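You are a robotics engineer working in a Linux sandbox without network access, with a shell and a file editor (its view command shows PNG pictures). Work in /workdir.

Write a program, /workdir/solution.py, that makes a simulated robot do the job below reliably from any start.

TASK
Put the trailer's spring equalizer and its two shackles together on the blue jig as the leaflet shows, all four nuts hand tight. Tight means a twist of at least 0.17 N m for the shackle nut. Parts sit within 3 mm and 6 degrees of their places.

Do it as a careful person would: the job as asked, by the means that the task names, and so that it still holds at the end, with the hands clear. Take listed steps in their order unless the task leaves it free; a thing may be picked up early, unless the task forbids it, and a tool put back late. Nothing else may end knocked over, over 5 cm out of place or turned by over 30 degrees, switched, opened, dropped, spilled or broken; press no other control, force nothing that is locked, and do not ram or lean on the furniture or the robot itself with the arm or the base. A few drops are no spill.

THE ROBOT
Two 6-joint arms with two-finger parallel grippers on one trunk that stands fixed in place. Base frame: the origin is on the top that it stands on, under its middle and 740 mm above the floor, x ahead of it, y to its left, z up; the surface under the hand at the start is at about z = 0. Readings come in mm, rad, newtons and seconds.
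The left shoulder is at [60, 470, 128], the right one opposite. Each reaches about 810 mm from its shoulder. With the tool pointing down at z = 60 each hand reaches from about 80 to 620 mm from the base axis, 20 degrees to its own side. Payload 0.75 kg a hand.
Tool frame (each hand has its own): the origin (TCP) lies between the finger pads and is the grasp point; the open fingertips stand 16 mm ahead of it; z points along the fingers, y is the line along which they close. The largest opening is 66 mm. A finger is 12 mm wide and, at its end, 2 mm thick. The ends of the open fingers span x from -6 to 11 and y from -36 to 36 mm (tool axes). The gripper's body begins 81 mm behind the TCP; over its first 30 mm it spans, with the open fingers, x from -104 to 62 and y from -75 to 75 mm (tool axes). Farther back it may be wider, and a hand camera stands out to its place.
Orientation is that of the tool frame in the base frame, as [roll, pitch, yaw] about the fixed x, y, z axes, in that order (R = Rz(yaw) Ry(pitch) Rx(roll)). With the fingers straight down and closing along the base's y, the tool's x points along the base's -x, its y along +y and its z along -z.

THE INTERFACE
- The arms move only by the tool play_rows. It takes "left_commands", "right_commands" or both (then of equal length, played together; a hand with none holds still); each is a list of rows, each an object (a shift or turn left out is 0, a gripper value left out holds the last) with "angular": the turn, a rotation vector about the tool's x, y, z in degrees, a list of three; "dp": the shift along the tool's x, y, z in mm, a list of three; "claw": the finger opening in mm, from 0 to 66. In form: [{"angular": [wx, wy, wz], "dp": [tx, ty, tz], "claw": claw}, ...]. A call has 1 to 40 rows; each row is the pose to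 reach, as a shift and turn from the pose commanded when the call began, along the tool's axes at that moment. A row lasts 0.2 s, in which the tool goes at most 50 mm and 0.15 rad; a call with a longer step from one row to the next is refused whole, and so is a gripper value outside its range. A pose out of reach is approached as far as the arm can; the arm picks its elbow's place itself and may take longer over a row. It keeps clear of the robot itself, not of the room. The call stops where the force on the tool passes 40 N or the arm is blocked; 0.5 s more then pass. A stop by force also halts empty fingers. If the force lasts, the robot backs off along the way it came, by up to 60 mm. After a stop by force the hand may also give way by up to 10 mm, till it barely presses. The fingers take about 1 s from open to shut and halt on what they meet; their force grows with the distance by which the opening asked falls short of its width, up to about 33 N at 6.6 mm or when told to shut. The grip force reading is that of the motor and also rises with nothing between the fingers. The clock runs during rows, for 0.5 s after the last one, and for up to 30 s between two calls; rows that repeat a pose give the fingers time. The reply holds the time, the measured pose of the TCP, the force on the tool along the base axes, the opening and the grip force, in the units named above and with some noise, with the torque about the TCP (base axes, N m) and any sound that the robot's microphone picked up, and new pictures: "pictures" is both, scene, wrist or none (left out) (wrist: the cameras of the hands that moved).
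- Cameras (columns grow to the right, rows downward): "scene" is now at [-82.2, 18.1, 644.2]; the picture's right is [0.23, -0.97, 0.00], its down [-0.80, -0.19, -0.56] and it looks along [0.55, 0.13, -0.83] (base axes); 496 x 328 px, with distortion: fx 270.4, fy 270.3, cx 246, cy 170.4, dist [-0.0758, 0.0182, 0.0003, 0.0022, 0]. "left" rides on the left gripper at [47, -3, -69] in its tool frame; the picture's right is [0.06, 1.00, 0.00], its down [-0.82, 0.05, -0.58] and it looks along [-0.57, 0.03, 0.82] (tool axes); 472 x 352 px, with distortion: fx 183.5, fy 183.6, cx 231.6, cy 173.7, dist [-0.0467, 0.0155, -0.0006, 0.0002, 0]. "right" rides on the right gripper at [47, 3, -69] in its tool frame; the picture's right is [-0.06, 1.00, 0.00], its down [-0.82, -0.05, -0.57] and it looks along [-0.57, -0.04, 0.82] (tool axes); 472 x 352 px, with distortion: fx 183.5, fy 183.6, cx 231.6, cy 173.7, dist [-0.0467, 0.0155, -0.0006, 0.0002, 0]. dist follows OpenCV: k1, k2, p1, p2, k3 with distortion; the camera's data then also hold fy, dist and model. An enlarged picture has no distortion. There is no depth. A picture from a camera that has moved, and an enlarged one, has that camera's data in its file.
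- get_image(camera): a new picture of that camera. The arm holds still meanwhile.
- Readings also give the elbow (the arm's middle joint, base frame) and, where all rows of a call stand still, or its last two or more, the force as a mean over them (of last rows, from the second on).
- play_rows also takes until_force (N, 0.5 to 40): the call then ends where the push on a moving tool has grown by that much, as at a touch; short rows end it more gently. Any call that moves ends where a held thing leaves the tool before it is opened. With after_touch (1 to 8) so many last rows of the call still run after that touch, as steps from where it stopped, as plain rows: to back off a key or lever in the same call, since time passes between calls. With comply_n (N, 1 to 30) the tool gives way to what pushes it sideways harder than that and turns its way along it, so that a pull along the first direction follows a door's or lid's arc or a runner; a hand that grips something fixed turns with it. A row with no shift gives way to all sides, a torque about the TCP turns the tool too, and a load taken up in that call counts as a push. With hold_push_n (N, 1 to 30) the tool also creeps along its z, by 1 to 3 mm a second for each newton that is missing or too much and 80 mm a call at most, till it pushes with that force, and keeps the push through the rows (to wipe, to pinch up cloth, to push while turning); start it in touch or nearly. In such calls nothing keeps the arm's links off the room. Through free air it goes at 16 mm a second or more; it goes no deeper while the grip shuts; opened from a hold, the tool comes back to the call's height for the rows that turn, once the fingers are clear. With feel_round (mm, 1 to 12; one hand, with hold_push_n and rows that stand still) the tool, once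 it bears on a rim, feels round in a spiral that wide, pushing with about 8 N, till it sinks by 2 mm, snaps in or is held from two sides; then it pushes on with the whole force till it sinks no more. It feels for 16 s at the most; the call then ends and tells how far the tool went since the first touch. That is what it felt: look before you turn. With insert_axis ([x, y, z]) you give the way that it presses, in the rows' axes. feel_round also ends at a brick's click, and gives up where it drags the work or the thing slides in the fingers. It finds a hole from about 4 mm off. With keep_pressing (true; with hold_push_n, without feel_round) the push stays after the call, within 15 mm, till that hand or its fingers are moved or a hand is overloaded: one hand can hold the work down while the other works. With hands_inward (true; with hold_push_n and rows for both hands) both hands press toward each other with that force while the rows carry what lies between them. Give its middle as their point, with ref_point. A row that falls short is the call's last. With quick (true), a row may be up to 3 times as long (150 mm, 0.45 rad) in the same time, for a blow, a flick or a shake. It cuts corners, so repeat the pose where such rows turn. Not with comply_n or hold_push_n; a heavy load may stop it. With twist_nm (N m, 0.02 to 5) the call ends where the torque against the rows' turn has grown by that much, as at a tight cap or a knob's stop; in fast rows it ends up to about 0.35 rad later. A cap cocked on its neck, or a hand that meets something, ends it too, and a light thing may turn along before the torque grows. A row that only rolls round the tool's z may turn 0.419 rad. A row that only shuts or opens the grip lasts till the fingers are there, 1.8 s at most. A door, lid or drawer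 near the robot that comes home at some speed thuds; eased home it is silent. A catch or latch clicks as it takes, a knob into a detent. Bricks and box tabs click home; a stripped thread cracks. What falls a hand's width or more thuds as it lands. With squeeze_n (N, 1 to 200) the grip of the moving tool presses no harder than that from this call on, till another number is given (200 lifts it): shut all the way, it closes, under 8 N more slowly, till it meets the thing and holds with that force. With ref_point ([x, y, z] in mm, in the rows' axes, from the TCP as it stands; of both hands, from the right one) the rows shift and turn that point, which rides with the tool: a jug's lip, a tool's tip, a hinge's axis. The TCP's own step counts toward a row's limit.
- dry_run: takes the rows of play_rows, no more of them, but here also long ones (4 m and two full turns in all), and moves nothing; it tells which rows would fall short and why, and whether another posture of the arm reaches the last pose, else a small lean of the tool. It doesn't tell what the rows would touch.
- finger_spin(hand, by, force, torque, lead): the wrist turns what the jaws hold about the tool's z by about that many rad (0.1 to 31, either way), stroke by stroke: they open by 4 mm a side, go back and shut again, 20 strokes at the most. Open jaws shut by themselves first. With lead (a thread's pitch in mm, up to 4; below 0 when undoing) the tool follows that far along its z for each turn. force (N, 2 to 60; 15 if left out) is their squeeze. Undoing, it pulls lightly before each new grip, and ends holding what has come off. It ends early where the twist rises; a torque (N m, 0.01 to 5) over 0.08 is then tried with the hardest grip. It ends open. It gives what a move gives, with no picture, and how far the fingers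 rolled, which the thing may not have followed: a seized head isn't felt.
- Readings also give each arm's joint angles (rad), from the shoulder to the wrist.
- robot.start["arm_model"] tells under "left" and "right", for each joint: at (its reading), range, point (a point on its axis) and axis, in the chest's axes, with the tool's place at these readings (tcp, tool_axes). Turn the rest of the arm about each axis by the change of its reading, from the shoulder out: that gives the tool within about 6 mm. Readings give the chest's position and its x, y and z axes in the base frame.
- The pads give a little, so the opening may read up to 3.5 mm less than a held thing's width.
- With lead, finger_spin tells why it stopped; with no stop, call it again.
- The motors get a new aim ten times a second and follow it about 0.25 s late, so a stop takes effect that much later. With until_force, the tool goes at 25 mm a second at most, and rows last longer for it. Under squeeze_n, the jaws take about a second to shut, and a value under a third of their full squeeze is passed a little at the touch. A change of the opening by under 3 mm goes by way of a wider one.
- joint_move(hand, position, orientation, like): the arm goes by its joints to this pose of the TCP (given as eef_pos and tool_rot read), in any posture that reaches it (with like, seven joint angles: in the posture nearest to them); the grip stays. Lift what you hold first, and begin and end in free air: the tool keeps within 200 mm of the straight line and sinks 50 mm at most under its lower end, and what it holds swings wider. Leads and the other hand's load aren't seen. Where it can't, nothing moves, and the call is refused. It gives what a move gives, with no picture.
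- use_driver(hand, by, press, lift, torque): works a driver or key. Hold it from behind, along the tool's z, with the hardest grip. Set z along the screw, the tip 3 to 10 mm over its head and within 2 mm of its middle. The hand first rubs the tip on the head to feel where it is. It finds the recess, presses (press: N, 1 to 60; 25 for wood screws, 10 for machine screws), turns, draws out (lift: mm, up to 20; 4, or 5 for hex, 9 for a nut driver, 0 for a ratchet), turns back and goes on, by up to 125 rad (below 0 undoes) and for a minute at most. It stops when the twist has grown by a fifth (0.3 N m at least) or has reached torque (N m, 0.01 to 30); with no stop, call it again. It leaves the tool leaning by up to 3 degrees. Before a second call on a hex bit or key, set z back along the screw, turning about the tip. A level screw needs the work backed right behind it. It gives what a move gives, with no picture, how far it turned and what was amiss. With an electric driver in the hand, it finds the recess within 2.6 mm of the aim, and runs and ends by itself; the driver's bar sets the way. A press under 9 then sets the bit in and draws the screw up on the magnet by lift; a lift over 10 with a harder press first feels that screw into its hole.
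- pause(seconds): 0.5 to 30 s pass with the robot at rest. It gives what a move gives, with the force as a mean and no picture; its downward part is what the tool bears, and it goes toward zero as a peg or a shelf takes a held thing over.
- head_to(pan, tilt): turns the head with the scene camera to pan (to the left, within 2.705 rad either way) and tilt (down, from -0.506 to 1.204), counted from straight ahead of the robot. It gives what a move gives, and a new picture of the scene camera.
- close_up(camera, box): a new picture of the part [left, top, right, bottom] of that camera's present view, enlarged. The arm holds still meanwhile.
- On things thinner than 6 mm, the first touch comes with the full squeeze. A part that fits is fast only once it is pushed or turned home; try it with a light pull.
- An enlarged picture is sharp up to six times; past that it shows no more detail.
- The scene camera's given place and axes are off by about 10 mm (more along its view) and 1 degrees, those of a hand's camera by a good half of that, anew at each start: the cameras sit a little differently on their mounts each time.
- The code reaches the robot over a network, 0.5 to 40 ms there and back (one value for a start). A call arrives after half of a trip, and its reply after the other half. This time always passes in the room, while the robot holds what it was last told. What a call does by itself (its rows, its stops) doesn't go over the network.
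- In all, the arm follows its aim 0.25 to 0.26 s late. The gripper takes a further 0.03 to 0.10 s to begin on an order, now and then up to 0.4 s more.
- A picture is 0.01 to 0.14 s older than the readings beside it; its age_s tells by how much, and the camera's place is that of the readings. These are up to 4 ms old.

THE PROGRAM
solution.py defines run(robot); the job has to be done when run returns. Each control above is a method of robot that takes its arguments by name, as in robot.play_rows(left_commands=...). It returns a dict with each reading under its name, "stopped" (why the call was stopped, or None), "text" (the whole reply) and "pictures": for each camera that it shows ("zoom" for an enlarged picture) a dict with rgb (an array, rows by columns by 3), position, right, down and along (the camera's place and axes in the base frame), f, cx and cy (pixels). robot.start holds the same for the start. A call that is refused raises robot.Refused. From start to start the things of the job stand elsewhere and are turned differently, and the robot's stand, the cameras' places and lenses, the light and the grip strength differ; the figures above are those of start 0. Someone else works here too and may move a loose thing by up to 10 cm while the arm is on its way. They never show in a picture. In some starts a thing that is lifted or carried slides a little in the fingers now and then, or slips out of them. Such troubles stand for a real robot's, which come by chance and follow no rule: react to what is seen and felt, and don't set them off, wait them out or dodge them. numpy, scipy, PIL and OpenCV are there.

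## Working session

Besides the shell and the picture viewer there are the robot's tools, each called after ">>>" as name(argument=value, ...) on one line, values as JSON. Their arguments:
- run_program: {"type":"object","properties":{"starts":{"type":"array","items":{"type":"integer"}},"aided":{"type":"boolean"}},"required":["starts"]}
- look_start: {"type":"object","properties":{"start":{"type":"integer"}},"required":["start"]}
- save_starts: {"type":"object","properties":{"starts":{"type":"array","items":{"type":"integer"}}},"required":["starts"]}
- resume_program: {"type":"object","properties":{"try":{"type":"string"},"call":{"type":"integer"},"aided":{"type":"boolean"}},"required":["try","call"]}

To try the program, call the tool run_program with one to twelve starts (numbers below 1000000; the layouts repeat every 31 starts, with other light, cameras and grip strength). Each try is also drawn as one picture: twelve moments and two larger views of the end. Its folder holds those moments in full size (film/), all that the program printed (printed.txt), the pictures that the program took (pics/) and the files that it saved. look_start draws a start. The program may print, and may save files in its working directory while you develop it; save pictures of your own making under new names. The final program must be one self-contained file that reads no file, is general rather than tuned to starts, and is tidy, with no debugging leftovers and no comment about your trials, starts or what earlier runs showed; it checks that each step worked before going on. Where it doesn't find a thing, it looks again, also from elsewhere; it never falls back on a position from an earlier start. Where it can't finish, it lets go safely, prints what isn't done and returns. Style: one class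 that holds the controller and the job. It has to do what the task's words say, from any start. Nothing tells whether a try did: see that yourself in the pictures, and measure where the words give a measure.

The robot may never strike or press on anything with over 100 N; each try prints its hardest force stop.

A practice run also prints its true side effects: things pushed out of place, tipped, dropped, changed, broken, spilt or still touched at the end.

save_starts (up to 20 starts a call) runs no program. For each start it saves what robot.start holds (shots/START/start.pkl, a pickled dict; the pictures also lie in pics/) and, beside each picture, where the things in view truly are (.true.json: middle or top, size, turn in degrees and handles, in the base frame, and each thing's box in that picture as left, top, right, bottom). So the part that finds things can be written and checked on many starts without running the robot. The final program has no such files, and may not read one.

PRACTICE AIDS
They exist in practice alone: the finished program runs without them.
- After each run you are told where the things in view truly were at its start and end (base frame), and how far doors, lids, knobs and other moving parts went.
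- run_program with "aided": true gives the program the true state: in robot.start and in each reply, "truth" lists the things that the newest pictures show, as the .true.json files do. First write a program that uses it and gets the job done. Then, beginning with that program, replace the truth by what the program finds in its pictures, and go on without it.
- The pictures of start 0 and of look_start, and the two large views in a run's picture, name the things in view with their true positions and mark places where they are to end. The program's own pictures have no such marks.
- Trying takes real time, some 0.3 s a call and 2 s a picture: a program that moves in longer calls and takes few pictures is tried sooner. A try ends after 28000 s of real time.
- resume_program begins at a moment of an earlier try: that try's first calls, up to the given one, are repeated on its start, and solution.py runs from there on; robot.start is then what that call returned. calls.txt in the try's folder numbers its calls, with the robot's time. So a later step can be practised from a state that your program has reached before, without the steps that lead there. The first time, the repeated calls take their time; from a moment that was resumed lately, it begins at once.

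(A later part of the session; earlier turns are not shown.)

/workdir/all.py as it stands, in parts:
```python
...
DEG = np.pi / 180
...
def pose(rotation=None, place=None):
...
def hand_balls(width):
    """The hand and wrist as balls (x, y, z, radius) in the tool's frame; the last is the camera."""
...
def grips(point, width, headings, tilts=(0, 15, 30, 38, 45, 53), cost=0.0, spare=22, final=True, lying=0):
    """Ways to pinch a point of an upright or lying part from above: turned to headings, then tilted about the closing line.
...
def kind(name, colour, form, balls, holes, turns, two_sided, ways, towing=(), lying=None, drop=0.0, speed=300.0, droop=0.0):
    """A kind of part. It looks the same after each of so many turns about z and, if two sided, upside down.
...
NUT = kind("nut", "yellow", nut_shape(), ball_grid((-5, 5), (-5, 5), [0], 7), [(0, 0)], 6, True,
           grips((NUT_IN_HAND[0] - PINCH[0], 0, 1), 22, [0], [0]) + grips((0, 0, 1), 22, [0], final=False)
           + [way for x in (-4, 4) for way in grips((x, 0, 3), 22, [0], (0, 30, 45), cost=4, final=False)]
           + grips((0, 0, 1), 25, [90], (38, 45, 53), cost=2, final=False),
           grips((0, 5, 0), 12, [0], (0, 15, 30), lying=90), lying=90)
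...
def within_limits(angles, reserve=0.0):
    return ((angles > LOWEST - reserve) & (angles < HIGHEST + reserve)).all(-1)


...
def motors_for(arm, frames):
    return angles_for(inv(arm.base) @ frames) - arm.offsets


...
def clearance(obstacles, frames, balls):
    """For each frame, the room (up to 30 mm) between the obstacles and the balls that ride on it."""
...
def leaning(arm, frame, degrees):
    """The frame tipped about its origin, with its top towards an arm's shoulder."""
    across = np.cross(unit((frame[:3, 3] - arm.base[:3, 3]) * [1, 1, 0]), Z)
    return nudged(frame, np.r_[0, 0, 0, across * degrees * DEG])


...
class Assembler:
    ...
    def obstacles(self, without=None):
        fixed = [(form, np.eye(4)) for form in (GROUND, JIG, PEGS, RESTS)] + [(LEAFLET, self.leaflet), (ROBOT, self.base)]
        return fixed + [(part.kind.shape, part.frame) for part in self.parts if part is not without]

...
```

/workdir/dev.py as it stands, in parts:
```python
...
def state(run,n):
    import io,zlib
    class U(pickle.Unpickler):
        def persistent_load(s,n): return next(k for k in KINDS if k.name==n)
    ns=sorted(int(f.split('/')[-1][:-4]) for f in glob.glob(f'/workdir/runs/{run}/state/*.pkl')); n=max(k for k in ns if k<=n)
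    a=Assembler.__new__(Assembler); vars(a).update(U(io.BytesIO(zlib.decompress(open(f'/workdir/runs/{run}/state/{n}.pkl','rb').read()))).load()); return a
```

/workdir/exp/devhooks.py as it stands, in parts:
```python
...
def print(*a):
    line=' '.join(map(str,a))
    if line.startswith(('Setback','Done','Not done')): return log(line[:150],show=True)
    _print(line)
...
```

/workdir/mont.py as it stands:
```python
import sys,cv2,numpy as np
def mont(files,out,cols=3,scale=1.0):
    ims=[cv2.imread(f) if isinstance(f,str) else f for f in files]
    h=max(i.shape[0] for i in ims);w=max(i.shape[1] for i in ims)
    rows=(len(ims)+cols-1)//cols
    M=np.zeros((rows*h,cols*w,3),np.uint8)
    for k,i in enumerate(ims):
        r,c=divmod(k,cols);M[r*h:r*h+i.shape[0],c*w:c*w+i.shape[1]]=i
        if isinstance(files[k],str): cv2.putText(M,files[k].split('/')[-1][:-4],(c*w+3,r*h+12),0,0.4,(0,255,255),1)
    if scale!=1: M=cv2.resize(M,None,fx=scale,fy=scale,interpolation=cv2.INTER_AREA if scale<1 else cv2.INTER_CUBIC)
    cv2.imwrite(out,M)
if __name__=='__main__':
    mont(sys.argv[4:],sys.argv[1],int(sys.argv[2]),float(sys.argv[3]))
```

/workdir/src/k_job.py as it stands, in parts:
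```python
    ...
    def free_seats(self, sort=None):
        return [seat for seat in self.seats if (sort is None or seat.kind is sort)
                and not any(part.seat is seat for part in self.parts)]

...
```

>>> run_program(starts=[63,64,73,75], aided=true)

```text
start 63: the program ran to its end; ended at 1430 s after 870 calls; force stops 1, the hardest at 40 N; side effects: none; picture: runs/035_start63/film.png
truly, at the start (base frame, mm): black equalizer middle [411.0, 327.0, 31.0], turned -94.0 degrees; two bolt shackle link middle [441.0, 128.0, 51.0], turned -133.0 degrees; shackle strap middle [410.0, -210.0, 22.0], turned -90.0 degrees; two bolt shackle link middle [169.0, -63.0, 51.0], turned 150.0 degrees; shackle strap middle [410.0, -275.0, 22.0], turned -90.0 degrees; bronze bushing middle [351.0, 181.0, 31.0], turned -167.0 degrees; bronze bushing middle [97.0, 84.0, 22.0], turned -109.0 degrees; bronze bushing middle [233.0, 20.0, 31.0], turned -14.0 degrees; bronze bushing middle [124.0, 303.0, 22.0], turned -114.0 degrees; bronze bushing middle [179.0, -154.0, 31.0], turned 163.0 degrees; shackle washer middle [300.0, -200.0, 19.0], turned -90.0 degrees; shackle washer middle [300.0, -255.0, 19.0], turned -90.0 degrees; shackle washer middle [300.0, -310.0, 19.0], turned -90.0 degrees; shackle washer middle [300.0, -365.0, 19.0], turned -90.0 degrees; shackle nut middle [233.0, -418.0, 15.0], turned 13.0 degrees; shackle nut middle [152.0, 32.0, 11.0], turned 36.0 degrees
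truly, at the end (base frame, mm): black equalizer middle [385.0, -35.0, 56.0], turned -91.0 degrees; two bolt shackle link middle [333.0, 39.0, 61.0], turned -91.0 degrees; shackle strap middle [332.0, -107.0, 81.0], turned -92.0 degrees; two bolt shackle link middle [331.0, -108.0, 61.0], turned 88.0 degrees; shackle strap middle [333.0, 39.0, 81.0], turned -91.0 degrees; bronze bushing middle [366.0, 38.0, 56.0], turned 161.0 degrees; bronze bushing middle [299.0, 39.0, 56.0], turned -60.0 degrees; bronze bushing middle [299.0, -106.0, 56.0], turned 145.0 degrees; shackle washer middle [365.0, 38.0, 85.0], turned 132.0 degrees; shackle washer middle [299.0, -106.0, 85.0], turned -102.0 degrees; shackle washer middle [365.0, -108.0, 85.0], turned -78.0 degrees; shackle washer middle [300.0, 39.0, 85.0], turned -77.0 degrees; shackle nut middle [365.0, -109.0, 93.0], turned 166.0 degrees; shackle nut middle [300.0, 39.0, 93.0], turned 40.0 degrees; shackle nut middle [366.0, 39.0, 93.0], turned 99.0 degrees; shackle nut middle [299.0, -107.0, 93.0], turned 149.0 degrees
  88  165.1 HANDSURVEY 18 17 [('li', 0), ('li', 0), ('bu', 0), ('nu', 0), ('bu', 0), ('eq', 0), ('bu', 0), ('bu', 0), ('st', 1), ('wa', 0), ('bu', 1), ('st', 1), ('wa', 0), ('wa', 1), ('wa', 0), ('nu', 0), ('nu', 1)]
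 290  507.7 Setback: the right arm did not get there (stopped in row 6 (right hand): the force on the tool passed its limit at 40 N (the readings are from after t
 496  814.9 Setback: the nut is not where it was.
 870 1430.2 Done: the equalizer and both shackles are together, and all four nuts are tight.

start 64: the program ran to its end; ended at 1623 s after 947 calls; force stops 0; side effects: none; picture: runs/035_start64/film.png
truly, at the start (base frame, mm): black equalizer middle [435.0, 220.0, 31.0], turned -90.0 degrees; two bolt shackle link middle [41.0, 216.0, 42.0], turned 52.0 degrees; shackle strap middle [410.0, -210.0, 22.0], turned -90.0 degrees; two bolt shackle link middle [189.0, 38.0, 51.0], turned 119.0 degrees; shackle strap middle [410.0, -275.0, 22.0], turned -90.0 degrees; bronze bushing middle [277.0, 233.0, 31.0], turned -177.0 degrees; bronze bushing middle [351.0, 363.0, 31.0], turned 158.0 degrees; bronze bushing middle [257.0, 283.0, 31.0], turned 46.0 degrees; bronze bushing middle [172.0, -42.0, 31.0], turned 5.0 degrees; bronze bushing middle [164.0, 282.0, 31.0], turned -90.0 degrees; shackle washer middle [300.0, -200.0, 19.0], turned -90.0 degrees; shackle washer middle [300.0, -255.0, 19.0], turned -90.0 degrees; shackle washer middle [300.0, -310.0, 19.0], turned -90.0 degrees; shackle washer middle [300.0, -365.0, 19.0], turned -90.0 degrees; shackle nut middle [185.0, -347.0, 15.0], turned -33.0 degrees; shackle nut middle [240.0, -385.0, 15.0], turned -178.0 degrees
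truly, at the end (base frame, mm): black equalizer middle [384.0, -35.0, 56.0], turned -90.0 degrees; two bolt shackle link middle [332.0, 38.0, 61.0], turned 88.0 degrees; shackle strap middle [331.0, -108.0, 81.0], turned -91.0 degrees; two bolt shackle link middle [331.0, -108.0, 61.0], turned 88.0 degrees; shackle strap middle [332.0, 38.0, 81.0], turned 88.0 degrees; bronze bushing middle [299.0, 39.0, 56.0], turned 112.0 degrees; bronze bushing middle [298.0, -107.0, 56.0], turned -16.0 degrees; shackle washer middle [298.0, -106.0, 85.0], turned -92.0 degrees; shackle washer middle [364.0, -109.0, 85.0], turned -76.0 degrees; shackle washer middle [299.0, 39.0, 85.0], turned -109.0 degrees; shackle washer middle [365.0, 38.0, 86.0], turned 88.0 degrees; shackle nut middle [298.0, -107.0, 93.0], turned 92.0 degrees; shackle nut middle [299.0, 39.0, 93.0], turned 56.0 degrees; shackle nut middle [226.0, -133.0, 15.0], turned -180.0 degrees; shackle nut middle [364.0, -109.0, 93.0], turned -19.0 degrees
  74  158.1 HANDSURVEY 18 16 [('li', 0), ('bu', 1), ('eq', 0), ('bu', 0), ('bu', 0), ('li', 2), ('bu', 4), ('st', 1), ('wa', 0), ('st', 1), ('wa', 1), ('wa', 1), ('nu', 1), ('wa', 1), ('nu', 1), ('nu', 2)]
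 224  403.2 Setback: one bushing is not to be found.
 734 1230.6 Setback: no nut can be gripped.
 751 1261.9 Setback: no nut can be gripped.
 766 1289.9 Setback: no nut can be gripped.
 781 1316.9 Setback: no nut can be gripped.
 796 1342.8 Setback: no nut can be gripped.
 811 1368.7 Setback: no nut can be gripped.
 826 1396.9 Setback: no nut can be gripped.
 841 1425.3 Setback: no nut can be gripped.
 856 1452.6 Setback: no nut can be gripped.
 871 1480.2 Setback: no nut can be gripped.
 886 1505.3 Setback: no nut can be gripped.
 901 1530.9 Setback: no nut can be gripped.
 916 1554.6 Setback: no nut can be gripped.
 931 1576.7 Setback: no nut can be gripped.
 946 1598.0 Setback: no nut can be gripped.
 947 1622.8 Not done: still to be put on are nut.

start 73: the program ran to its end; ended at 1312 s after 789 calls; force stops 0; side effects: none; picture: runs/035_start73/film.png
truly, at the start (base frame, mm): black equalizer middle [438.0, 178.0, 31.0], turned 106.0 degrees; two bolt shackle link middle [340.0, 357.0, 51.0], turned 101.0 degrees; shackle strap middle [410.0, -210.0, 22.0], turned -90.0 degrees; two bolt shackle link middle [192.0, 82.0, 51.0], turned -174.0 degrees; shackle strap middle [410.0, -275.0, 22.0], turned -90.0 degrees; bronze bushing middle [125.0, 169.0, 11.0], turned 90.0 degrees; bronze bushing middle [200.0, 304.0, 31.0], turned -177.0 degrees; bronze bushing middle [124.0, -38.0, 22.0], turned -110.0 degrees; bronze bushing middle [342.0, 204.0, 31.0], turned -179.0 degrees; bronze bushing middle [243.0, 209.0, 31.0], turned -169.0 degrees; shackle washer middle [300.0, -200.0, 19.0], turned -90.0 degrees; shackle washer middle [300.0, -255.0, 19.0], turned -90.0 degrees; shackle washer middle [300.0, -310.0, 19.0], turned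 -90.0 degrees; shackle washer middle [300.0, -365.0, 19.0], turned -90.0 degrees; shackle nut middle [133.0, 80.0, 6.0], turned 97.0 degrees; shackle nut middle [283.0, -421.0, 15.0], turned 105.0 degrees
truly, at the end (base frame, mm): black equalizer middle [384.0, -35.0, 56.0], turned -91.0 degrees; two bolt shackle link middle [331.0, 39.0, 61.0], turned 89.0 degrees; shackle strap middle [331.0, 39.0, 81.0], turned -90.0 degrees; two bolt shackle link middle [331.0, -107.0, 61.0], turned -91.0 degrees; shackle strap middle [331.0, -107.0, 81.0], turned -91.0 degrees; bronze bushing middle [298.0, 39.0, 56.0], turned 155.0 degrees; bronze bushing middle [298.0, -106.0, 56.0], turned 136.0 degrees; bronze bushing middle [364.0, -107.0, 56.0], turned -168.0 degrees; bronze bushing middle [364.0, 39.0, 56.0], turned -82.0 degrees; shackle washer middle [363.0, -108.0, 85.0], turned -92.0 degrees; shackle washer middle [298.0, 39.0, 85.0], turned 59.0 degrees; shackle nut middle [364.0, 39.0, 93.0], turned 160.0 degrees; shackle nut middle [298.0, -107.0, 93.0], turned -81.0 degrees; shackle nut middle [364.0, -107.0, 93.0], turned -90.0 degrees; shackle nut middle [298.0, 40.0, 93.0], turned -130.0 degrees
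  72  161.3 HANDSURVEY 18 18 [('nu', 2), ('li', 1), ('nu', 2), ('bu', 2), ('eq', 3), ('bu', 2), ('bu', 2), ('li', 3), ('bu', 2), ('bu', 3), ('st', 0), ('wa', 1), ('nu', 1), ('st', 2), ('wa', 3), ('wa', 3), ('wa', 3), ('nu', 2)]
 350  610.6 SEAT strap True False [-0.2  0.9  6.6] [ 1.2  4.6  0.3] true [-22 -71  87] -90.0 0
 352  613.0 SEAT strap True False [ 0.6  0.7  6.3] [ 0.9  4.3  0.8] true [-22 -71  87] -90.0 0
 789 1312.3 Done: the equalizer and both shackles are together, and all four nuts are tight.

start 75: the program ran to its end; ended at 1318 s after 778 calls; force stops 0; side effects: none; picture: runs/035_start75/film.png
truly, at the start (base frame, mm): black equalizer middle [494.0, 245.0, 31.0], turned -172.0 degrees; two bolt shackle link middle [352.0, 342.0, 51.0], turned 99.0 degrees; shackle strap middle [410.0, -210.0, 22.0], turned -90.0 degrees; two bolt shackle link middle [359.0, 208.0, 51.0], turned 177.0 degrees; shackle strap middle [410.0, -275.0, 22.0], turned -90.0 degrees; bronze bushing middle [129.0, 98.0, 11.0], turned 90.0 degrees; bronze bushing middle [187.0, 35.0, 31.0], turned 148.0 degrees; bronze bushing middle [176.0, 362.0, 31.0], turned 12.0 degrees; bronze bushing middle [198.0, -103.0, 31.0], turned -47.0 degrees; bronze bushing middle [309.0, 254.0, 31.0], turned 2.0 degrees; shackle washer middle [300.0, -200.0, 19.0], turned -90.0 degrees; shackle washer middle [300.0, -255.0, 19.0], turned -90.0 degrees; shackle washer middle [300.0, -310.0, 19.0], turned -90.0 degrees; shackle washer middle [300.0, -365.0, 19.0], turned -90.0 degrees; shackle nut middle [237.0, -11.0, 15.0], turned 80.0 degrees; shackle nut middle [185.0, -54.0, 15.0], turned 13.0 degrees
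truly, at the end (base frame, mm): black equalizer middle [385.0, -35.0, 56.0], turned -91.0 degrees; two bolt shackle link middle [332.0, 39.0, 61.0], turned 89.0 degrees; shackle strap middle [332.0, -107.0, 81.0], turned -92.0 degrees; two bolt shackle link middle [331.0, -108.0, 61.0], turned 88.0 degrees; shackle strap middle [333.0, 39.0, 81.0], turned -91.0 degrees; bronze bushing middle [298.0, -106.0, 56.0], turned 21.0 degrees; bronze bushing middle [299.0, 40.0, 56.0], turned -19.0 degrees; bronze bushing middle [404.0, -35.0, 56.0], turned -67.0 degrees; bronze bushing middle [364.0, -108.0, 56.0], turned 29.0 degrees; shackle washer middle [365.0, 38.0, 85.0], turned 155.0 degrees; shackle washer middle [364.0, -108.0, 85.0], turned -122.0 degrees; shackle washer middle [300.0, 39.0, 85.0], turned -107.0 degrees; shackle nut middle [365.0, 39.0, 93.0], turned -144.0 degrees; shackle nut middle [298.0, -106.0, 93.0], turned 89.0 degrees; shackle nut middle [364.0, -108.0, 93.0], turned -23.0 degrees; shackle nut middle [299.0, 39.0, 93.0], turned 33.0 degrees
  74  166.3 HANDSURVEY 18 16 [('bu', 1), ('nu', 1), ('nu', 1), ('bu', 2), ('li', 3), ('eq', 4), ('bu', 3), ('li', 4), ('wa', 0), ('bu', 0), ('st', 1), ('st', 1), ('wa', 1), ('wa', 1), ('wa', 1), ('nu', 1)]
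 223  406.9 Setback: one bushing is not to be found.
 778 1318.2 Done: the equalizer and both shackles are together, and all four nuts are tight.
```

```bash
cd /workdir; W=220 ./lg 035_start64 0 950 "parts#|Setback|PLAN nut" | tail -32; ls runs/035_start64/state | tr '\n' ' '; cat dev.py
```

```text
 607 1003.4 PLAN nut right [-114.7 -350.7 15.0] -> [-170.0 -25.0 15.0] stopover tilt 0.00 cost 9.59
 628 1038.6 PLAN nut left [-170.0 -25.0 15.0] -> [-56.0 73.0 93.0] tilt 0.00 cost 5.52
 713 1177.2 PLAN nut right [-80.1 -412.1 10.8] -> [-130.0 -100.0 15.0] stopover tilt 0.00 cost 44.96
 734 1230.6 Setback: no nut can be gripped.
 751 1261.9 parts#200 nu 1.13 [-129 -99 15] 0
 751 1261.9 Setback: no nut can be gripped.
 766 1289.9 parts#202 nu 1.14 [-129 -99 15] 0
 766 1289.9 Setback: no nut can be gripped.
 781 1316.9 parts#204 nu 1.15 [-129 -99 15] 0
 781 1316.9 Setback: no nut can be gripped.
 796 1342.8 parts#206 nu 1.14 [-129 -99 15] 0
 796 1342.8 Setback: no nut can be gripped.
 811 1368.7 parts#208 nu 1.15 [-129 -99 15] 0
 811 1368.7 Setback: no nut can be gripped.
 826 1396.9 parts#210 nu 1.15 [-129 -99 15] 0
 826 1396.9 Setback: no nut can be gripped.
 841 1425.3 parts#212 nu 1.16 [-129 -99 15] 0
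 841 1425.3 Setback: no nut can be gripped.
 856 1452.6 parts#214 nu 1.15 [-129 -99 15] 0
 856 1452.6 Setback: no nut can be gripped.
 871 1480.2 parts#216 nu 1.14 [-129 -99 15] 0
 871 1480.2 Setback: no nut can be gripped.
 886 1505.3 parts#218 nu 1.15 [-129 -99 15] 0
 886 1505.3 Setback: no nut can be gripped.
 901 1530.9 parts#220 nu 1.15 [-129 -99 15] 0
 901 1530.9 Setback: no nut can be gripped.
 916 1554.6 parts#222 nu 1.16 [-129 -99 15] 0
 916 1554.6 Setback: no nut can be gripped.
 931 1576.7 parts#224 nu 1.14 [-129 -99 15] 0
 931 1576.7 Setback: no nut can be gripped.
 946 1598.0 parts#226 nu 1.14 [-129 -99 15] 0
 946 1598.0 Setback: no nut can be gripped.
0.pkl 108.pkl 120.pkl 131.pkl 143.pkl 154.pkl 169.pkl 180.pkl 197.pkl 199.pkl 211.pkl 224.pkl 251.pkl 265.pkl 274.pkl 282.pkl 294.pkl 317.pkl 328.pkl 344.pkl 353.pkl 366.pkl 377.pkl 390.pkl 401.pkl 413.pkl 423.pkl 435.pkl 446.pkl 460.pkl 471.pkl 48.pkl 532.pkl 544.pkl 607.pkl 620.pkl 628.pkl 641.pkl 713.pkl 726.pkl 734.pkl 74.pkl 751.pkl 766.pkl 781.pkl 796.pkl 811.pkl 826.pkl 84.pkl 841.pkl 856.pkl 871.pkl 886.pkl 901.pkl 916.pkl 931.pkl 946.pkl 96.pkl import glob,pickle,time,sys
_src=''.join(open(f).read() for f in sorted(glob.glob('/workdir/src/[a-y]_*.py')))
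exec(compile(_src,'/workdir/all.py','exec')); open('/workdir/all.py','w').write(_src)
from mont import mont
np.set_printoptions(precision=2,suppress=True,linewidth=170)
def draw(view,items,scale=2,screens=None,gain=1.0):
    im=cv2.resize(np.clip(view.rgb[...,::-1]*gain,0,255).astype(np.uint8),None,fx=scale,fy=scale,interpolation=cv2.INTER_CUBIC)
    for k,(form,fr,*col) in enumerate(items):
        _,px,_=outline(view,form,fr,view.screens if screens is None else screens)
        for u,v in (px+0.5)*scale-0.5:
            im[int(round(v)),int(round(u))]=col[0] if col else (0,0,255)
    return im
def shape_ba(make,par,obs,iters=5,reach=1.5,fixed=(),spread=(5,5,5,.05,.05,.05),verbose=True,psig=1.0):
    """obs: list of Record(views, frame); make(**par)->shape. Edge counts must not depend on par: nearest-sample matching is used."""
    from scipy.spatial import cKDTree
    names=[k for k in par if k not in fixed]
    for it in range(iters):
        S=make(**par); Ss=[make(**{**par,k:par[k]+0.01}) for k in names]
        D=[]
        for s2 in Ss:
            if len(s2.edges)==len(S.edges): D.append((s2.edges[:,:3]-S.edges[:,:3])/0.01)
            else:
                j=cKDTree(np.c_[s2.edges[:,:3],s2.edges[:,3:]*20]).query(np.c_[S.edges[:,:3],S.edges[:,3:]*20])[1]
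                d=s2.edges[j,:3]-S.edges[:,:3]; d-=S.edges[:,3:6]*np.sum(d*S.edges[:,3:6],1)[:,None]; D.append(d/0.01)
        D=np.array(D); tree=cKDTree(S.edges[:,:3])
        H=np.eye(len(names))/psig**2; g=np.zeros(len(names)); sc=[]
        for o in obs:
            r=fit(o.views,[(S,np.eye(4))],o.frame,getattr(o,'spread',spread),reach,rounds=2,expected=getattr(o,'expected',None)); o.frame=r.frame; o.score=r.score; sc.append(r.score)
            A=np.zeros((6+len(names),)*2); b=np.zeros(6+len(names)); A[:6,:6]=np.diag(1/np.square(getattr(o,'spread',spread)))
            if hasattr(o,'expected'): b[:6]=A[:6,:6]@gap(o.frame,o.expected)
            for v in o.views:
                P,px,n=outline(v,S,o.frame,v.screens)
                if len(P)<5: continue
                scale=v.f/((P-v.frame[:3,3])@v.frame[:3,2])
                sl=np.c_[n,-np.sum(n*(px-v.centre),1)/v.f]@v.frame[:3,:3].T*scale[:,None]
                idx=tree.query(apply(inv(o.frame),P))[1]
                J=np.c_[sl,np.cross(P-o.frame[:3,3],sl),np.einsum('kij,ij->ik',D[:,idx],sl@o.frame[:3,:3])]
                span=np.clip(reach*np.median(scale),2.5,30)
                off,w=edges_near(v,px,n,span); wd=np.maximum(span*0.35,np.maximum(.6,.12*scale))
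                be=w*np.exp(-.5*(off/wd[:,None])**2); tot=be.sum(1)+1e-9; tr=tot/(tot+.25)/(3*wd)**2
                A+=J.T@(J*tr[:,None]); b+=J.T@(tr*(be*off).sum(1)/tot)
            K=A[6:,:6]@inv(A[:6,:6]); H+=A[6:,6:]-K@A[:6,6:]; g+=b[6:]-K@b[:6]
        d=np.linalg.solve(H,g)*1.3
        for k,x in zip(names,d): par[k]+=x
    if verbose: print('score %.2f'%np.mean(sc),{k:(round(float(par[k]),2),round(float(s),2)) for k,s in zip(names,np.sqrt(np.diag(inv(H))))})
    return par
def state(run,n):
    import io,zlib
    class U(pickle.Unpickler):
        def persistent_load(s,n): return next(k for k in KINDS if k.name==n)
    ns=sorted(int(f.split('/')[-1][:-4]) for f in glob.glob(f'/workdir/runs/{run}/state/*.pkl')); n=max(k for k in ns if k<=n)
    a=Assembler.__new__(Assembler); vars(a).update(U(io.BytesIO(zlib.decompress(open(f'/workdir/runs/{run}/state/{n}.pkl','rb').read()))).load()); return a
```

View /workdir/runs/035_start64/film.png

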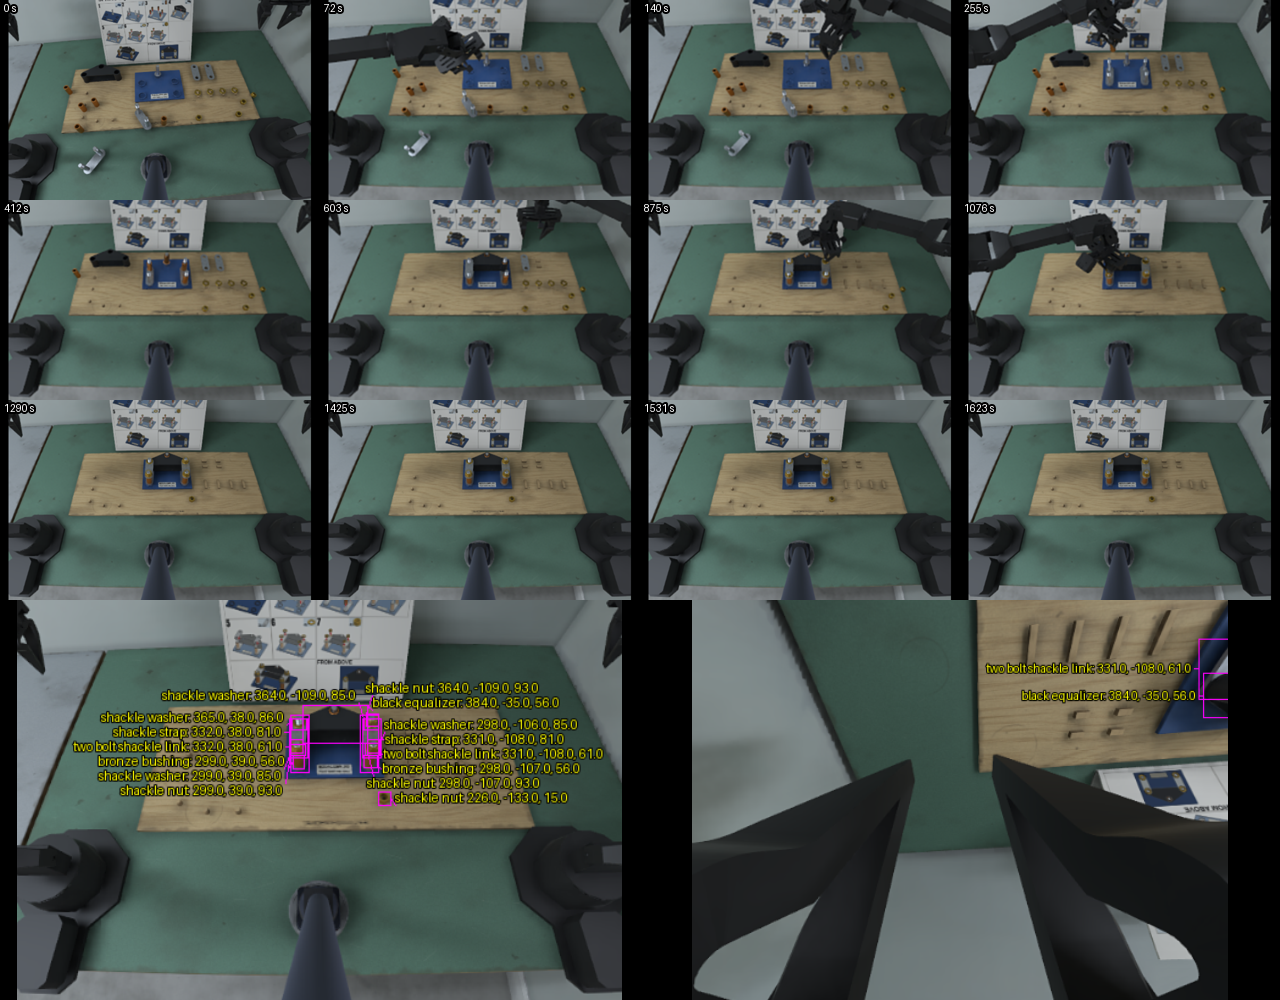

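```bash
cd /workdir && cat > /tmp/d1.py <<'EOF'
from dev import *
a=state('035_start64',751)
seat=a.free_seats()[0]; print(seat.frame[:3,3], a.leaflet[:3,3])
nut=[p for p in a.parts if not p.seat][0]; print(nut.frame[:3,3])
for p in a.parts:
    if p.seat: print(p.kind.name,p.frame[:3,3],p.frame[:3,3]-p.seat.frame[:3,3],np.arccos(abs(p.frame[2,2]))/DEG)
g=NUT.grips[0]
for arm in a.arms:
    for lean in (0,1.5,3,4.5,6,7.5):
        goals=leaning(arm,seat.frame,lean)@NUT.symmetries; tools=goals@g.frame
        low=motors_for(arm,tools); high=motors_for(arm,pose(None,Z*(seat.entry+12))@tools)
        ok=within_limits(low)&within_limits(high)&(tools[:,2,2]<-.55)
        print(arm.name,lean,ok.astype(int),clearance(a.obstacles(nut),tools[ok],hand_balls(32)) if ok.any() else '')
        if lean==0 and ok.any():
            for i,o in enumerate(a.obstacles(nut)):
                c=clearance([o],tools[ok],hand_balls(32))
                if c.min()<6: print('   ',i,c)
EOF
./py /tmp/d1.py
```

```text
[10. 73. 93.] [ 0. 40.  0.]
[-128.98  -98.52   15.01]
link [-22.74 -72.61  20.54] [0.26 0.39 1.54] 0.3318752822937341
bushing [ 8.74 73.07 56.19] [-1.26  0.07  0.19] 0.6681445680583368
bushing [-57.49 -72.37  55.15] [-1.49  0.63 -0.85] 0.6331585469360159
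bushing [  8.87 -73.27  55.45] [-1.13 -0.27 -0.55] 0.18531870454194202
link [-23.35  72.79  20.49] [-0.35 -0.21  1.49] 0.3583564761955776
bushing [50.05 -0.83 55.87] [ 0.05 -0.83 -0.13] 0.7683008611463247
strap [-22.26 -72.3   81.42] [0.74 0.7  0.42] 0.3078616802160027
strap [-23.96  73.7   81.61] [-0.96  0.7   0.61] 0.4872285251013769
nut [  9.7  -74.17  94.47] [-0.3  -1.17  1.47] 0.5548061594660875
nut [-56.74 -72.42  94.39] [-0.74  0.58  1.39] 0.7492875676129284
bushing [-57.09  73.78  55.78] [-1.09  0.78 -0.22] 0.446016692466534
equalizer [ 9.76  1.49 55.83] [-0.24  1.49 -0.17] 0.44648523273704194
nut [-56.32  73.98  95.85] [-0.32  0.98  2.85] 1.036709984104839
washer [  9.67 -72.68  85.66] [-0.33  0.32  0.16] 0.153466985417988
washer [-57.23  72.49  85.01] [-1.23 -0.51 -0.49] 0.12432935497791006
washer [-55.67 -72.66  85.23] [ 0.33  0.34 -0.27] 0.07648554246028595
washer [ 9.37 73.04 86.89] [-0.63  0.04  1.39] 1.3127716807908045
left 0 [1 1 0 1 1 1 0 0 0 0 0 0] [1.63 1.9  1.62 1.89 1.86]
    13 [5.08 4.96 5.03 4.94 4.96]
    22 [1.63 1.9  1.62 1.89 1.86]
left 1.5 [1 1 0 1 1 1 0 0 0 0 0 0] [1.46 1.49 1.39 1.48 1.82]
left 3 [1 1 0 1 1 1 0 0 0 0 0 0] [1.37 1.09 1.31 1.07 1.71]
left 4.5 [1 1 0 1 1 1 0 0 0 0 0 0] [1.28 0.77 1.23 0.86 1.6 ]
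left 6 [1 1 0 1 1 1 0 0 0 0 0 0] [1.19 0.66 1.13 0.63 1.49]
left 7.5 [1 1 0 1 1 1 0 0 0 0 0 0] [1.08 0.55 1.03 0.53 1.39]
right 0 [0 0 0 0 0 0 0 0 0 0 0 0] 
right 1.5 [0 0 0 0 0 0 0 0 0 0 0 0] 
right 3 [0 0 0 0 0 0 0 0 0 0 0 0] 
right 4.5 [0 0 0 0 0 0 0 0 0 0 0 0] 
right 6 [0 0 0 0 0 0 0 0 0 0 0 0] 
right 7.5 [0 0 0 0 0 0 0 0 0 0 0 0] 
```

```bash
cd /workdir && W=230 ./lg 035_start63 268 312 "." | grep -v "fit#" | cut -c1-230; echo; W=200 ./lg 035_start73 328 375 "." | grep -v "fit#"
```

```text
 268 467.1 HELD [-152.9 -48.5 51.4] tilt 0.90 in [6.8 -9.8 25.5] w 42.20 true [-153 -48 52] -90.0 1
 269 469.2 settle calls 0 -> 2.10 l [-159.3 -48.4 44.8] w 42.20 F [0.0 -2.2 -7.8] sag [0 48 3 2 7 1]
 272 472.0 lower calls 3 -> l [-159.4 -49.5 44.5] w 42.20 F [-1.4 7.1 1.5] sag [0 48 3 2 7 1]
 273 473.3 grip calls 1 -> l [-159.9 -50.2 44.7] w 51.20 F [-1.4 2.6 -5.1] sag [0 40 3 2 7 1]
 274 475.6 straight calls 1 -> l [-160.2 -50.8 122.7] w 51.20 F [2.3 -8.6 1.4] sag [0 32 3 2 7 1]
 274 475.6 release calls 2 -> l [-160.2 -50.8 122.7] w 51.20 F [2.3 -8.6 1.4] sag [0 32 3 2 7 1]
 274 475.6 STATE advance
 274 475.6 PLAN equalizer right [-170.0 -50.0 31.0] -> [10.0 0.0 56.0] tilt 15.00 cost 4.01
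 275 481.2 travel calls 1 -> l [-29.9 505.4 272.5] w 51.20 F [0.5 -1.0 0.8] sag [1 24 4 2 3 2]
 276 485.7 travel calls 2 -> r [-161.7 -44.9 84.8] w 65.90 F [-2.3 -2.5 -2.2] sag [0 15 8 0 0 0]
 277 485.7 LOCATED [-150.0 -49.8 29.5] tilt 0.39 true [-150 -49 31] -90.0 0
 279 488.9 settle calls 1 -> 0.11 r [-159.8 -52.4 63.7] w 52.00 F [0.5 1.2 0.9] sag [0 16 8 0 1 0]
 280 490.2 straight calls 1 -> r [-161.0 -50.9 46.5] w 52.00 F [2.0 3.3 -1.5] sag [1 18 8 -1 1 0]
 280 490.2 settle calls 0 -> 1.80 r [-161.0 -50.9 46.5] w 52.00 F [2.0 3.3 -1.5] sag [1 18 8 -1 1 0]
 281 491.4 lower calls 1 -> r [-161.3 -51.2 43.9] w 52.00 F [-5.7 -9.9 0.7] sag [1 18 8 -1 1 0]
 283 493.5 grip calls 2 -> r [-160.5 -51.5 44.0] w 42.20 F [1.4 1.1 -1.1] sag [1 18 8 -1 1 0]
 285 495.6 HELD [-150.7 -51.3 72.3] tilt 0.78 in [6.4 10.0 25.6] w 42.20 true [-150 -51 74] -92.0 0
 285 495.6 STATE held
 287 505.6 travel calls 2 -> r [19.7 24.1 158.0] w 42.10 F [1.2 2.4 -6.9] sag [1 43 8 -2 3 2]
 288 505.6 HELD [29.0 24.1 143.8] tilt 1.08 in [6.2 10.0 25.6] w 42.10 true [30 23 144] -90.0 1
 290 507.7 ! play_rows stopped in row 6 (right hand): the force on the tool passed its limit at 40 N (the readings are from after the stop); the commanded pose is now the measured one ['stops so far: 1, the hardest at 40 N', 'stop
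 290 507.7 Setback: the right arm did not get there (stopped in row 6 (right hand): the force on the tool passed its limit at 40 N (the readings are from after t
 290 507.7 STATE advance
 291 509.3 ! pause None ['stops so far: 1, the hardest at 40 N']
 292 510.9 ! play_rows None ['stops so far: 1, the hardest at 40 N']
 292 510.9 straight calls 1 -> r [17.7 15.7 159.9] w 41.90 F [1.7 1.8 -13.7] sag [1 43 8 -2 3 2]
 293 511.7 ! joint_move None ['stops so far: 1, the hardest at 40 N']
 293 511.7 STATE held
 294 513.5 ! play_rows None ['stops so far: 1, the hardest at 40 N']
 294 513.5 travel calls 1 -> r [18.7 24.3 163.6] w 41.90 F [4.3 5.9 -5.2] sag [1 42 11 -3 0 2]
 295 513.5 HELD [28.1 25.4 149.5] tilt 2.11 in [5.5 10.1 25.7] w 41.90 true [29 25 150] -90.0 2
 297 517.3 ! play_rows None ['stops so far: 1, the hardest at 40 N']
 298 518.4 ! play_rows None ['stops so far: 1, the hardest at 40 N']
 298 518.4 settle calls 1 -> 0.92 r [19.3 0.5 140.8] w 41.90 F [9.7 13.3 -2.4] sag [0 43 12 -5 -1 2]
 299 520.2 ! play_rows None ['stops so far: 1, the hardest at 40 N']
 299 520.2 lower calls 1 -> r [19.2 0.6 131.2] w 41.90 F [-0.6 -2.4 -1.6] sag [0 43 12 -5 -1 2]
 300 520.2 HELD [28.7 0.8 116.8] tilt 0.29 in [5.6 10.0 25.8] w 41.90 true [29 0 117] -90.0 1
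 300 520.2 slip_over calls 4 -> True r [18.5 0.4 130.9] w 41.90 F [-0.6 -2.4 -1.6] sag [0 43 12 -5 -1 2]
 301 522.4 ! play_rows None ['stops so far: 1, the hardest at 40 N']
 302 523.7 ! play_rows None ['stops so far: 1, the hardest at 40 N']
 302 523.7 settle calls 1 -> 0.55 r [18.5 1.2 121.0] w 41.90 F [10.3 11.4 -2.8] sag [0 40 14 -3 -1 1]
 303 525.6 ! play_rows None ['stops so far: 1, the hardest at 40 N']
 303 525.6 lower calls 1 -> r [18.9 0.5 104.3] w 41.90 F [-10.4 -12.9 -8.1] sag [0 40 14 -3 -1 1]
 304 525.6 HELD [28.6 0.8 90.2] tilt 0.70 in [5.6 10.0 25.8] w 41.90 true [29 0 90] -90.0 1
 304 525.6 slip_over calls 4 -> True r [18.5 0.5 104.3] w 41.90 F [-10.4 -12.9 -8.1] sag [0 40 14 -3 -1 1]
 304 525.6 onto_bushings calls 4 -> True r [18.5 0.5 104.3] w 41.90 F [-10.4 -12.9 -8.1] sag [0 40 14 -3 -1 1]
 305 527.1 ! play_rows None ['stops so far: 1, the hardest at 40 N']
 305 527.1 straight calls 1 -> r [18.7 0.1 91.6] w 41.90 F [-2.9 -3.9 -10.2] sag [0 40 14 -3 -1 1]
 306 528.3 ! play_rows None ['stops so far: 1, the hardest at 40 N']
 306 528.3 grip calls 1 -> r [19.0 0.5 92.5] w 50.90 F [0.9 2.2 -2.2] sag [0 32 14 -3 -1 1]
 307 529.9 ! play_rows None ['stops so far: 1, the hardest at 40 N']
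 307 529.9 straight calls 1 -> r [19.3 1.9 121.5] w 50.90 F [2.0 2.1 -0.4] sag [0 24 14 -3 -1 1]
 307 529.9 release calls 2 -> r [19.3 1.9 121.5] w 50.90 F [2.0 2.1 -0.4] sag [0 24 14 -3 -1 1]
 308 531.9 ! play_rows None ['stops so far: 1, the hardest at 40 N']
 309 531.9 SEAT equalizer True True [-0.9 1.2 -0.3] [0.3 1.4 0.2] true [29 0 56] -90.0 0
 309 531.9 STATE advance
 310 536.6 ! play_rows None ['stops so far: 1, the hardest at 40 N']
 310 536.6 travel calls 1 -> r [-28.6 -435.7 273.6] w 65.90 F [-6.9 0.9 -7.3] sag [0 19 12 -2 0 1]
 311 538.0 ! head_to None ['stops so far: 1, the hardest at 40 N']

 328 576.5 grip calls 2 -> r [53.6 -242.1 22.8] w 30.80 F [1.6 1.5 0.2] sag [2 22 6 2 3 2]
 330 578.4 HELD [54.6 -242.1 62.6] tilt 0.35 in [3.1 -0.4 12.8] w 30.80 true [56 -241 62] -90.0 0
 330 578.4 STATE held
 331 583.5 travel calls 1 -> r [1.7 -73.8 130.9] w 30.80 F [2.1 2.8 -1.0] sag [1 24 7 2 1 0]
 332 583.5 HELD [1.8 -74.2 130.5] tilt 0.49 in [3.2 -0.3 12.6] w 30.80 true [3 -73 130] -90.0 0
 335 587.0 settle calls 0 -> 0.08 r [-22.8 -72.6 114.0] w 30.80 F [-3.0 -2.8 -4.4] sag [2 24 7 2 0 1]
 336 588.5 lower calls 1 -> r [-24.0 -72.4 101.1] w 30.80 F [-4.2 -4.1 0.4] sag [2 24 7 2 0 1]
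 337 588.5 HELD [-23.7 -73.1 100.5] tilt 0.79 in [3.1 -0.3 12.7] w 30.80 true [-23 -72 100] -90.0 1
 337 588.5 slip_over calls 3 -> True r [-24.0 -72.7 101.2] w 30.80 F [-4.2 -4.1 0.4] sag [2 24 7 2 0 1]
 338 589.9 straight calls 1 -> r [-23.8 -72.2 87.8] w 30.80 F [1.6 6.3 3.1] sag [2 24 7 2 0 1]
 341 592.5 lower calls 3 -> r [-23.7 -72.0 87.9] w 30.80 F [-10.0 -11.6 6.4] sag [2 24 7 2 0 1]
 342 598.2 jiggle calls 1 -> r [-23.3 -71.7 87.7] w 30.80 F [-1.1 -0.4 12.7] sag [2 24 7 2 0 1]
 345 600.4 lower calls 3 -> r [-23.3 -71.8 87.7] w 30.80 F [-0.7 0.8 12.9] sag [2 24 7 2 0 1]
 346 606.1 jiggle calls 1 -> r [-23.1 -71.3 87.5] w 30.80 F [-4.1 -4.3 11.2] sag [2 24 7 2 0 1]
 346 606.1 ease_down calls 8 -> True r [-23.1 -71.3 87.5] w 30.80 F [-4.1 -4.3 11.2] sag [2 24 7 2 0 1]
 347 607.3 grip calls 1 -> r [-23.4 -72.2 83.4] w 42.80 F [5.2 7.1 -0.3] sag [2 24 7 2 0 1]
 348 609.0 straight calls 1 -> r [-23.3 -73.5 123.2] w 42.80 F [-6.0 -8.7 -6.0] sag [2 24 7 2 0 1]
 348 609.0 release calls 2 -> r [-23.3 -73.5 123.2] w 42.80 F [-6.0 -8.7 -6.0] sag [2 24 7 2 0 1]
 350 610.6 SEAT strap True False [-0.2 0.9 6.6] [1.2 4.6 0.3] true [-22 -71 87] -90.0 0
 350 610.6 STATE advance
 351 613.0 travel calls 1 -> r [-18.4 -77.1 163.3] w 65.80 F [4.1 5.8 3.1] sag [1 22 7 1 -1 0]
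 352 613.0 SEAT strap True False [0.6 0.7 6.3] [0.9 4.3 0.8] true [-22 -71 87] -90.0 0
 352 613.0 PLAN strap right [-22.4 -72.3 87.3] -> [-23.0 -73.0 81.0] tilt 0.00 cost 1.97
 353 615.5 travel calls 1 -> r [-7.4 -73.2 123.4] w 65.80 F [-0.4 0.5 -0.3] sag [2 21 7 1 0 0]
 354 615.5 LOCATED [-22.8 -72.4 87.7] tilt 0.49 true [-22 -71 87] -90.0 0
 356 618.9 settle calls 1 -> 1.22 r [-21.7 -71.1 107.1] w 53.80 F [6.2 9.6 2.7] sag [2 24 5 1 1 1]
 357 620.2 straight calls 1 -> r [-22.6 -72.6 91.6] w 53.80 F [1.9 4.3 0.8] sag [2 23 5 1 1 1]
 357 620.2 settle calls 0 -> 0.48 r [-22.6 -72.6 91.6] w 53.80 F [1.9 4.3 0.8] sag [2 23 5 1 1 1]
 358 621.4 lower calls 1 -> r [-22.8 -72.7 87.4] w 53.80 F [-5.4 -7.3 -1.3] sag [2 23 5 1 1 1]
 360 622.8 grip calls 2 -> r [-22.8 -72.5 86.9] w 30.80 F [0.0 3.3 -0.3] sag [2 23 5 1 1 1]
 361 623.9 straight calls 1 -> r [-22.8 -72.4 86.9] w 30.80 F [-1.2 -1.8 -0.6] sag [2 23 5 1 1 1]
 364 626.5 lower calls 3 -> r [-22.7 -72.3 86.9] w 30.80 F [-1.1 -1.0 11.8] sag [2 23 5 1 1 1]
 365 632.3 jiggle calls 1 -> r [-22.2 -71.5 86.8] w 30.80 F [-1.8 -2.5 9.9] sag [2 23 5 1 1 1]
 368 634.4 lower calls 3 -> r [-22.2 -71.6 86.8] w 30.80 F [-2.8 -1.2 10.6] sag [2 23 5 1 1 1]
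 369 640.2 jiggle calls 1 -> r [-22.1 -72.0 80.5] w 30.80 F [2.6 4.8 7.5] sag [2 23 5 1 1 1]
 369 640.2 ease_down calls 8 -> True r [-22.1 -72.0 80.5] w 30.80 F [2.6 4.8 7.5] sag [2 23 5 1 1 1]
 370 641.4 grip calls 1 -> r [-22.1 -72.1 80.4] w 42.80 F [3.1 4.5 -0.1] sag [2 23 5 1 1 1]
 371 643.1 straight calls 1 -> r [-21.5 -71.6 123.5] w 42.80 F [5.9 9.6 3.7] sag [2 23 5 1 1 1]
 371 643.1 release calls 2 -> r [-21.5 -71.6 123.5] w 42.80 F [5.9 9.6 3.7] sag [2 23 5 1 1 1]
 373 644.7 SEAT strap True True [0.3 0.4 0.6] [0.5 -1.4 0.3] true [-22 -72 81] -90.0 0
 373 644.7 STATE advance
 373 644.7 PLAN washer right [-57.8 -220.8 18.4] -> [10.0 73.0 85.5] tilt 30.00 cost 7.22
 374 650.3 travel calls 1 -> r [-23.9 -203.6 52.0] w 65.80 F [1.0 -0.5 -2.2] sag [1 23 5 -1 1 1]
 375 650.3 LOCATED [-57.0 -221.2 17.0] tilt 0.85 true [-55 -220 19] -90.0 0
```

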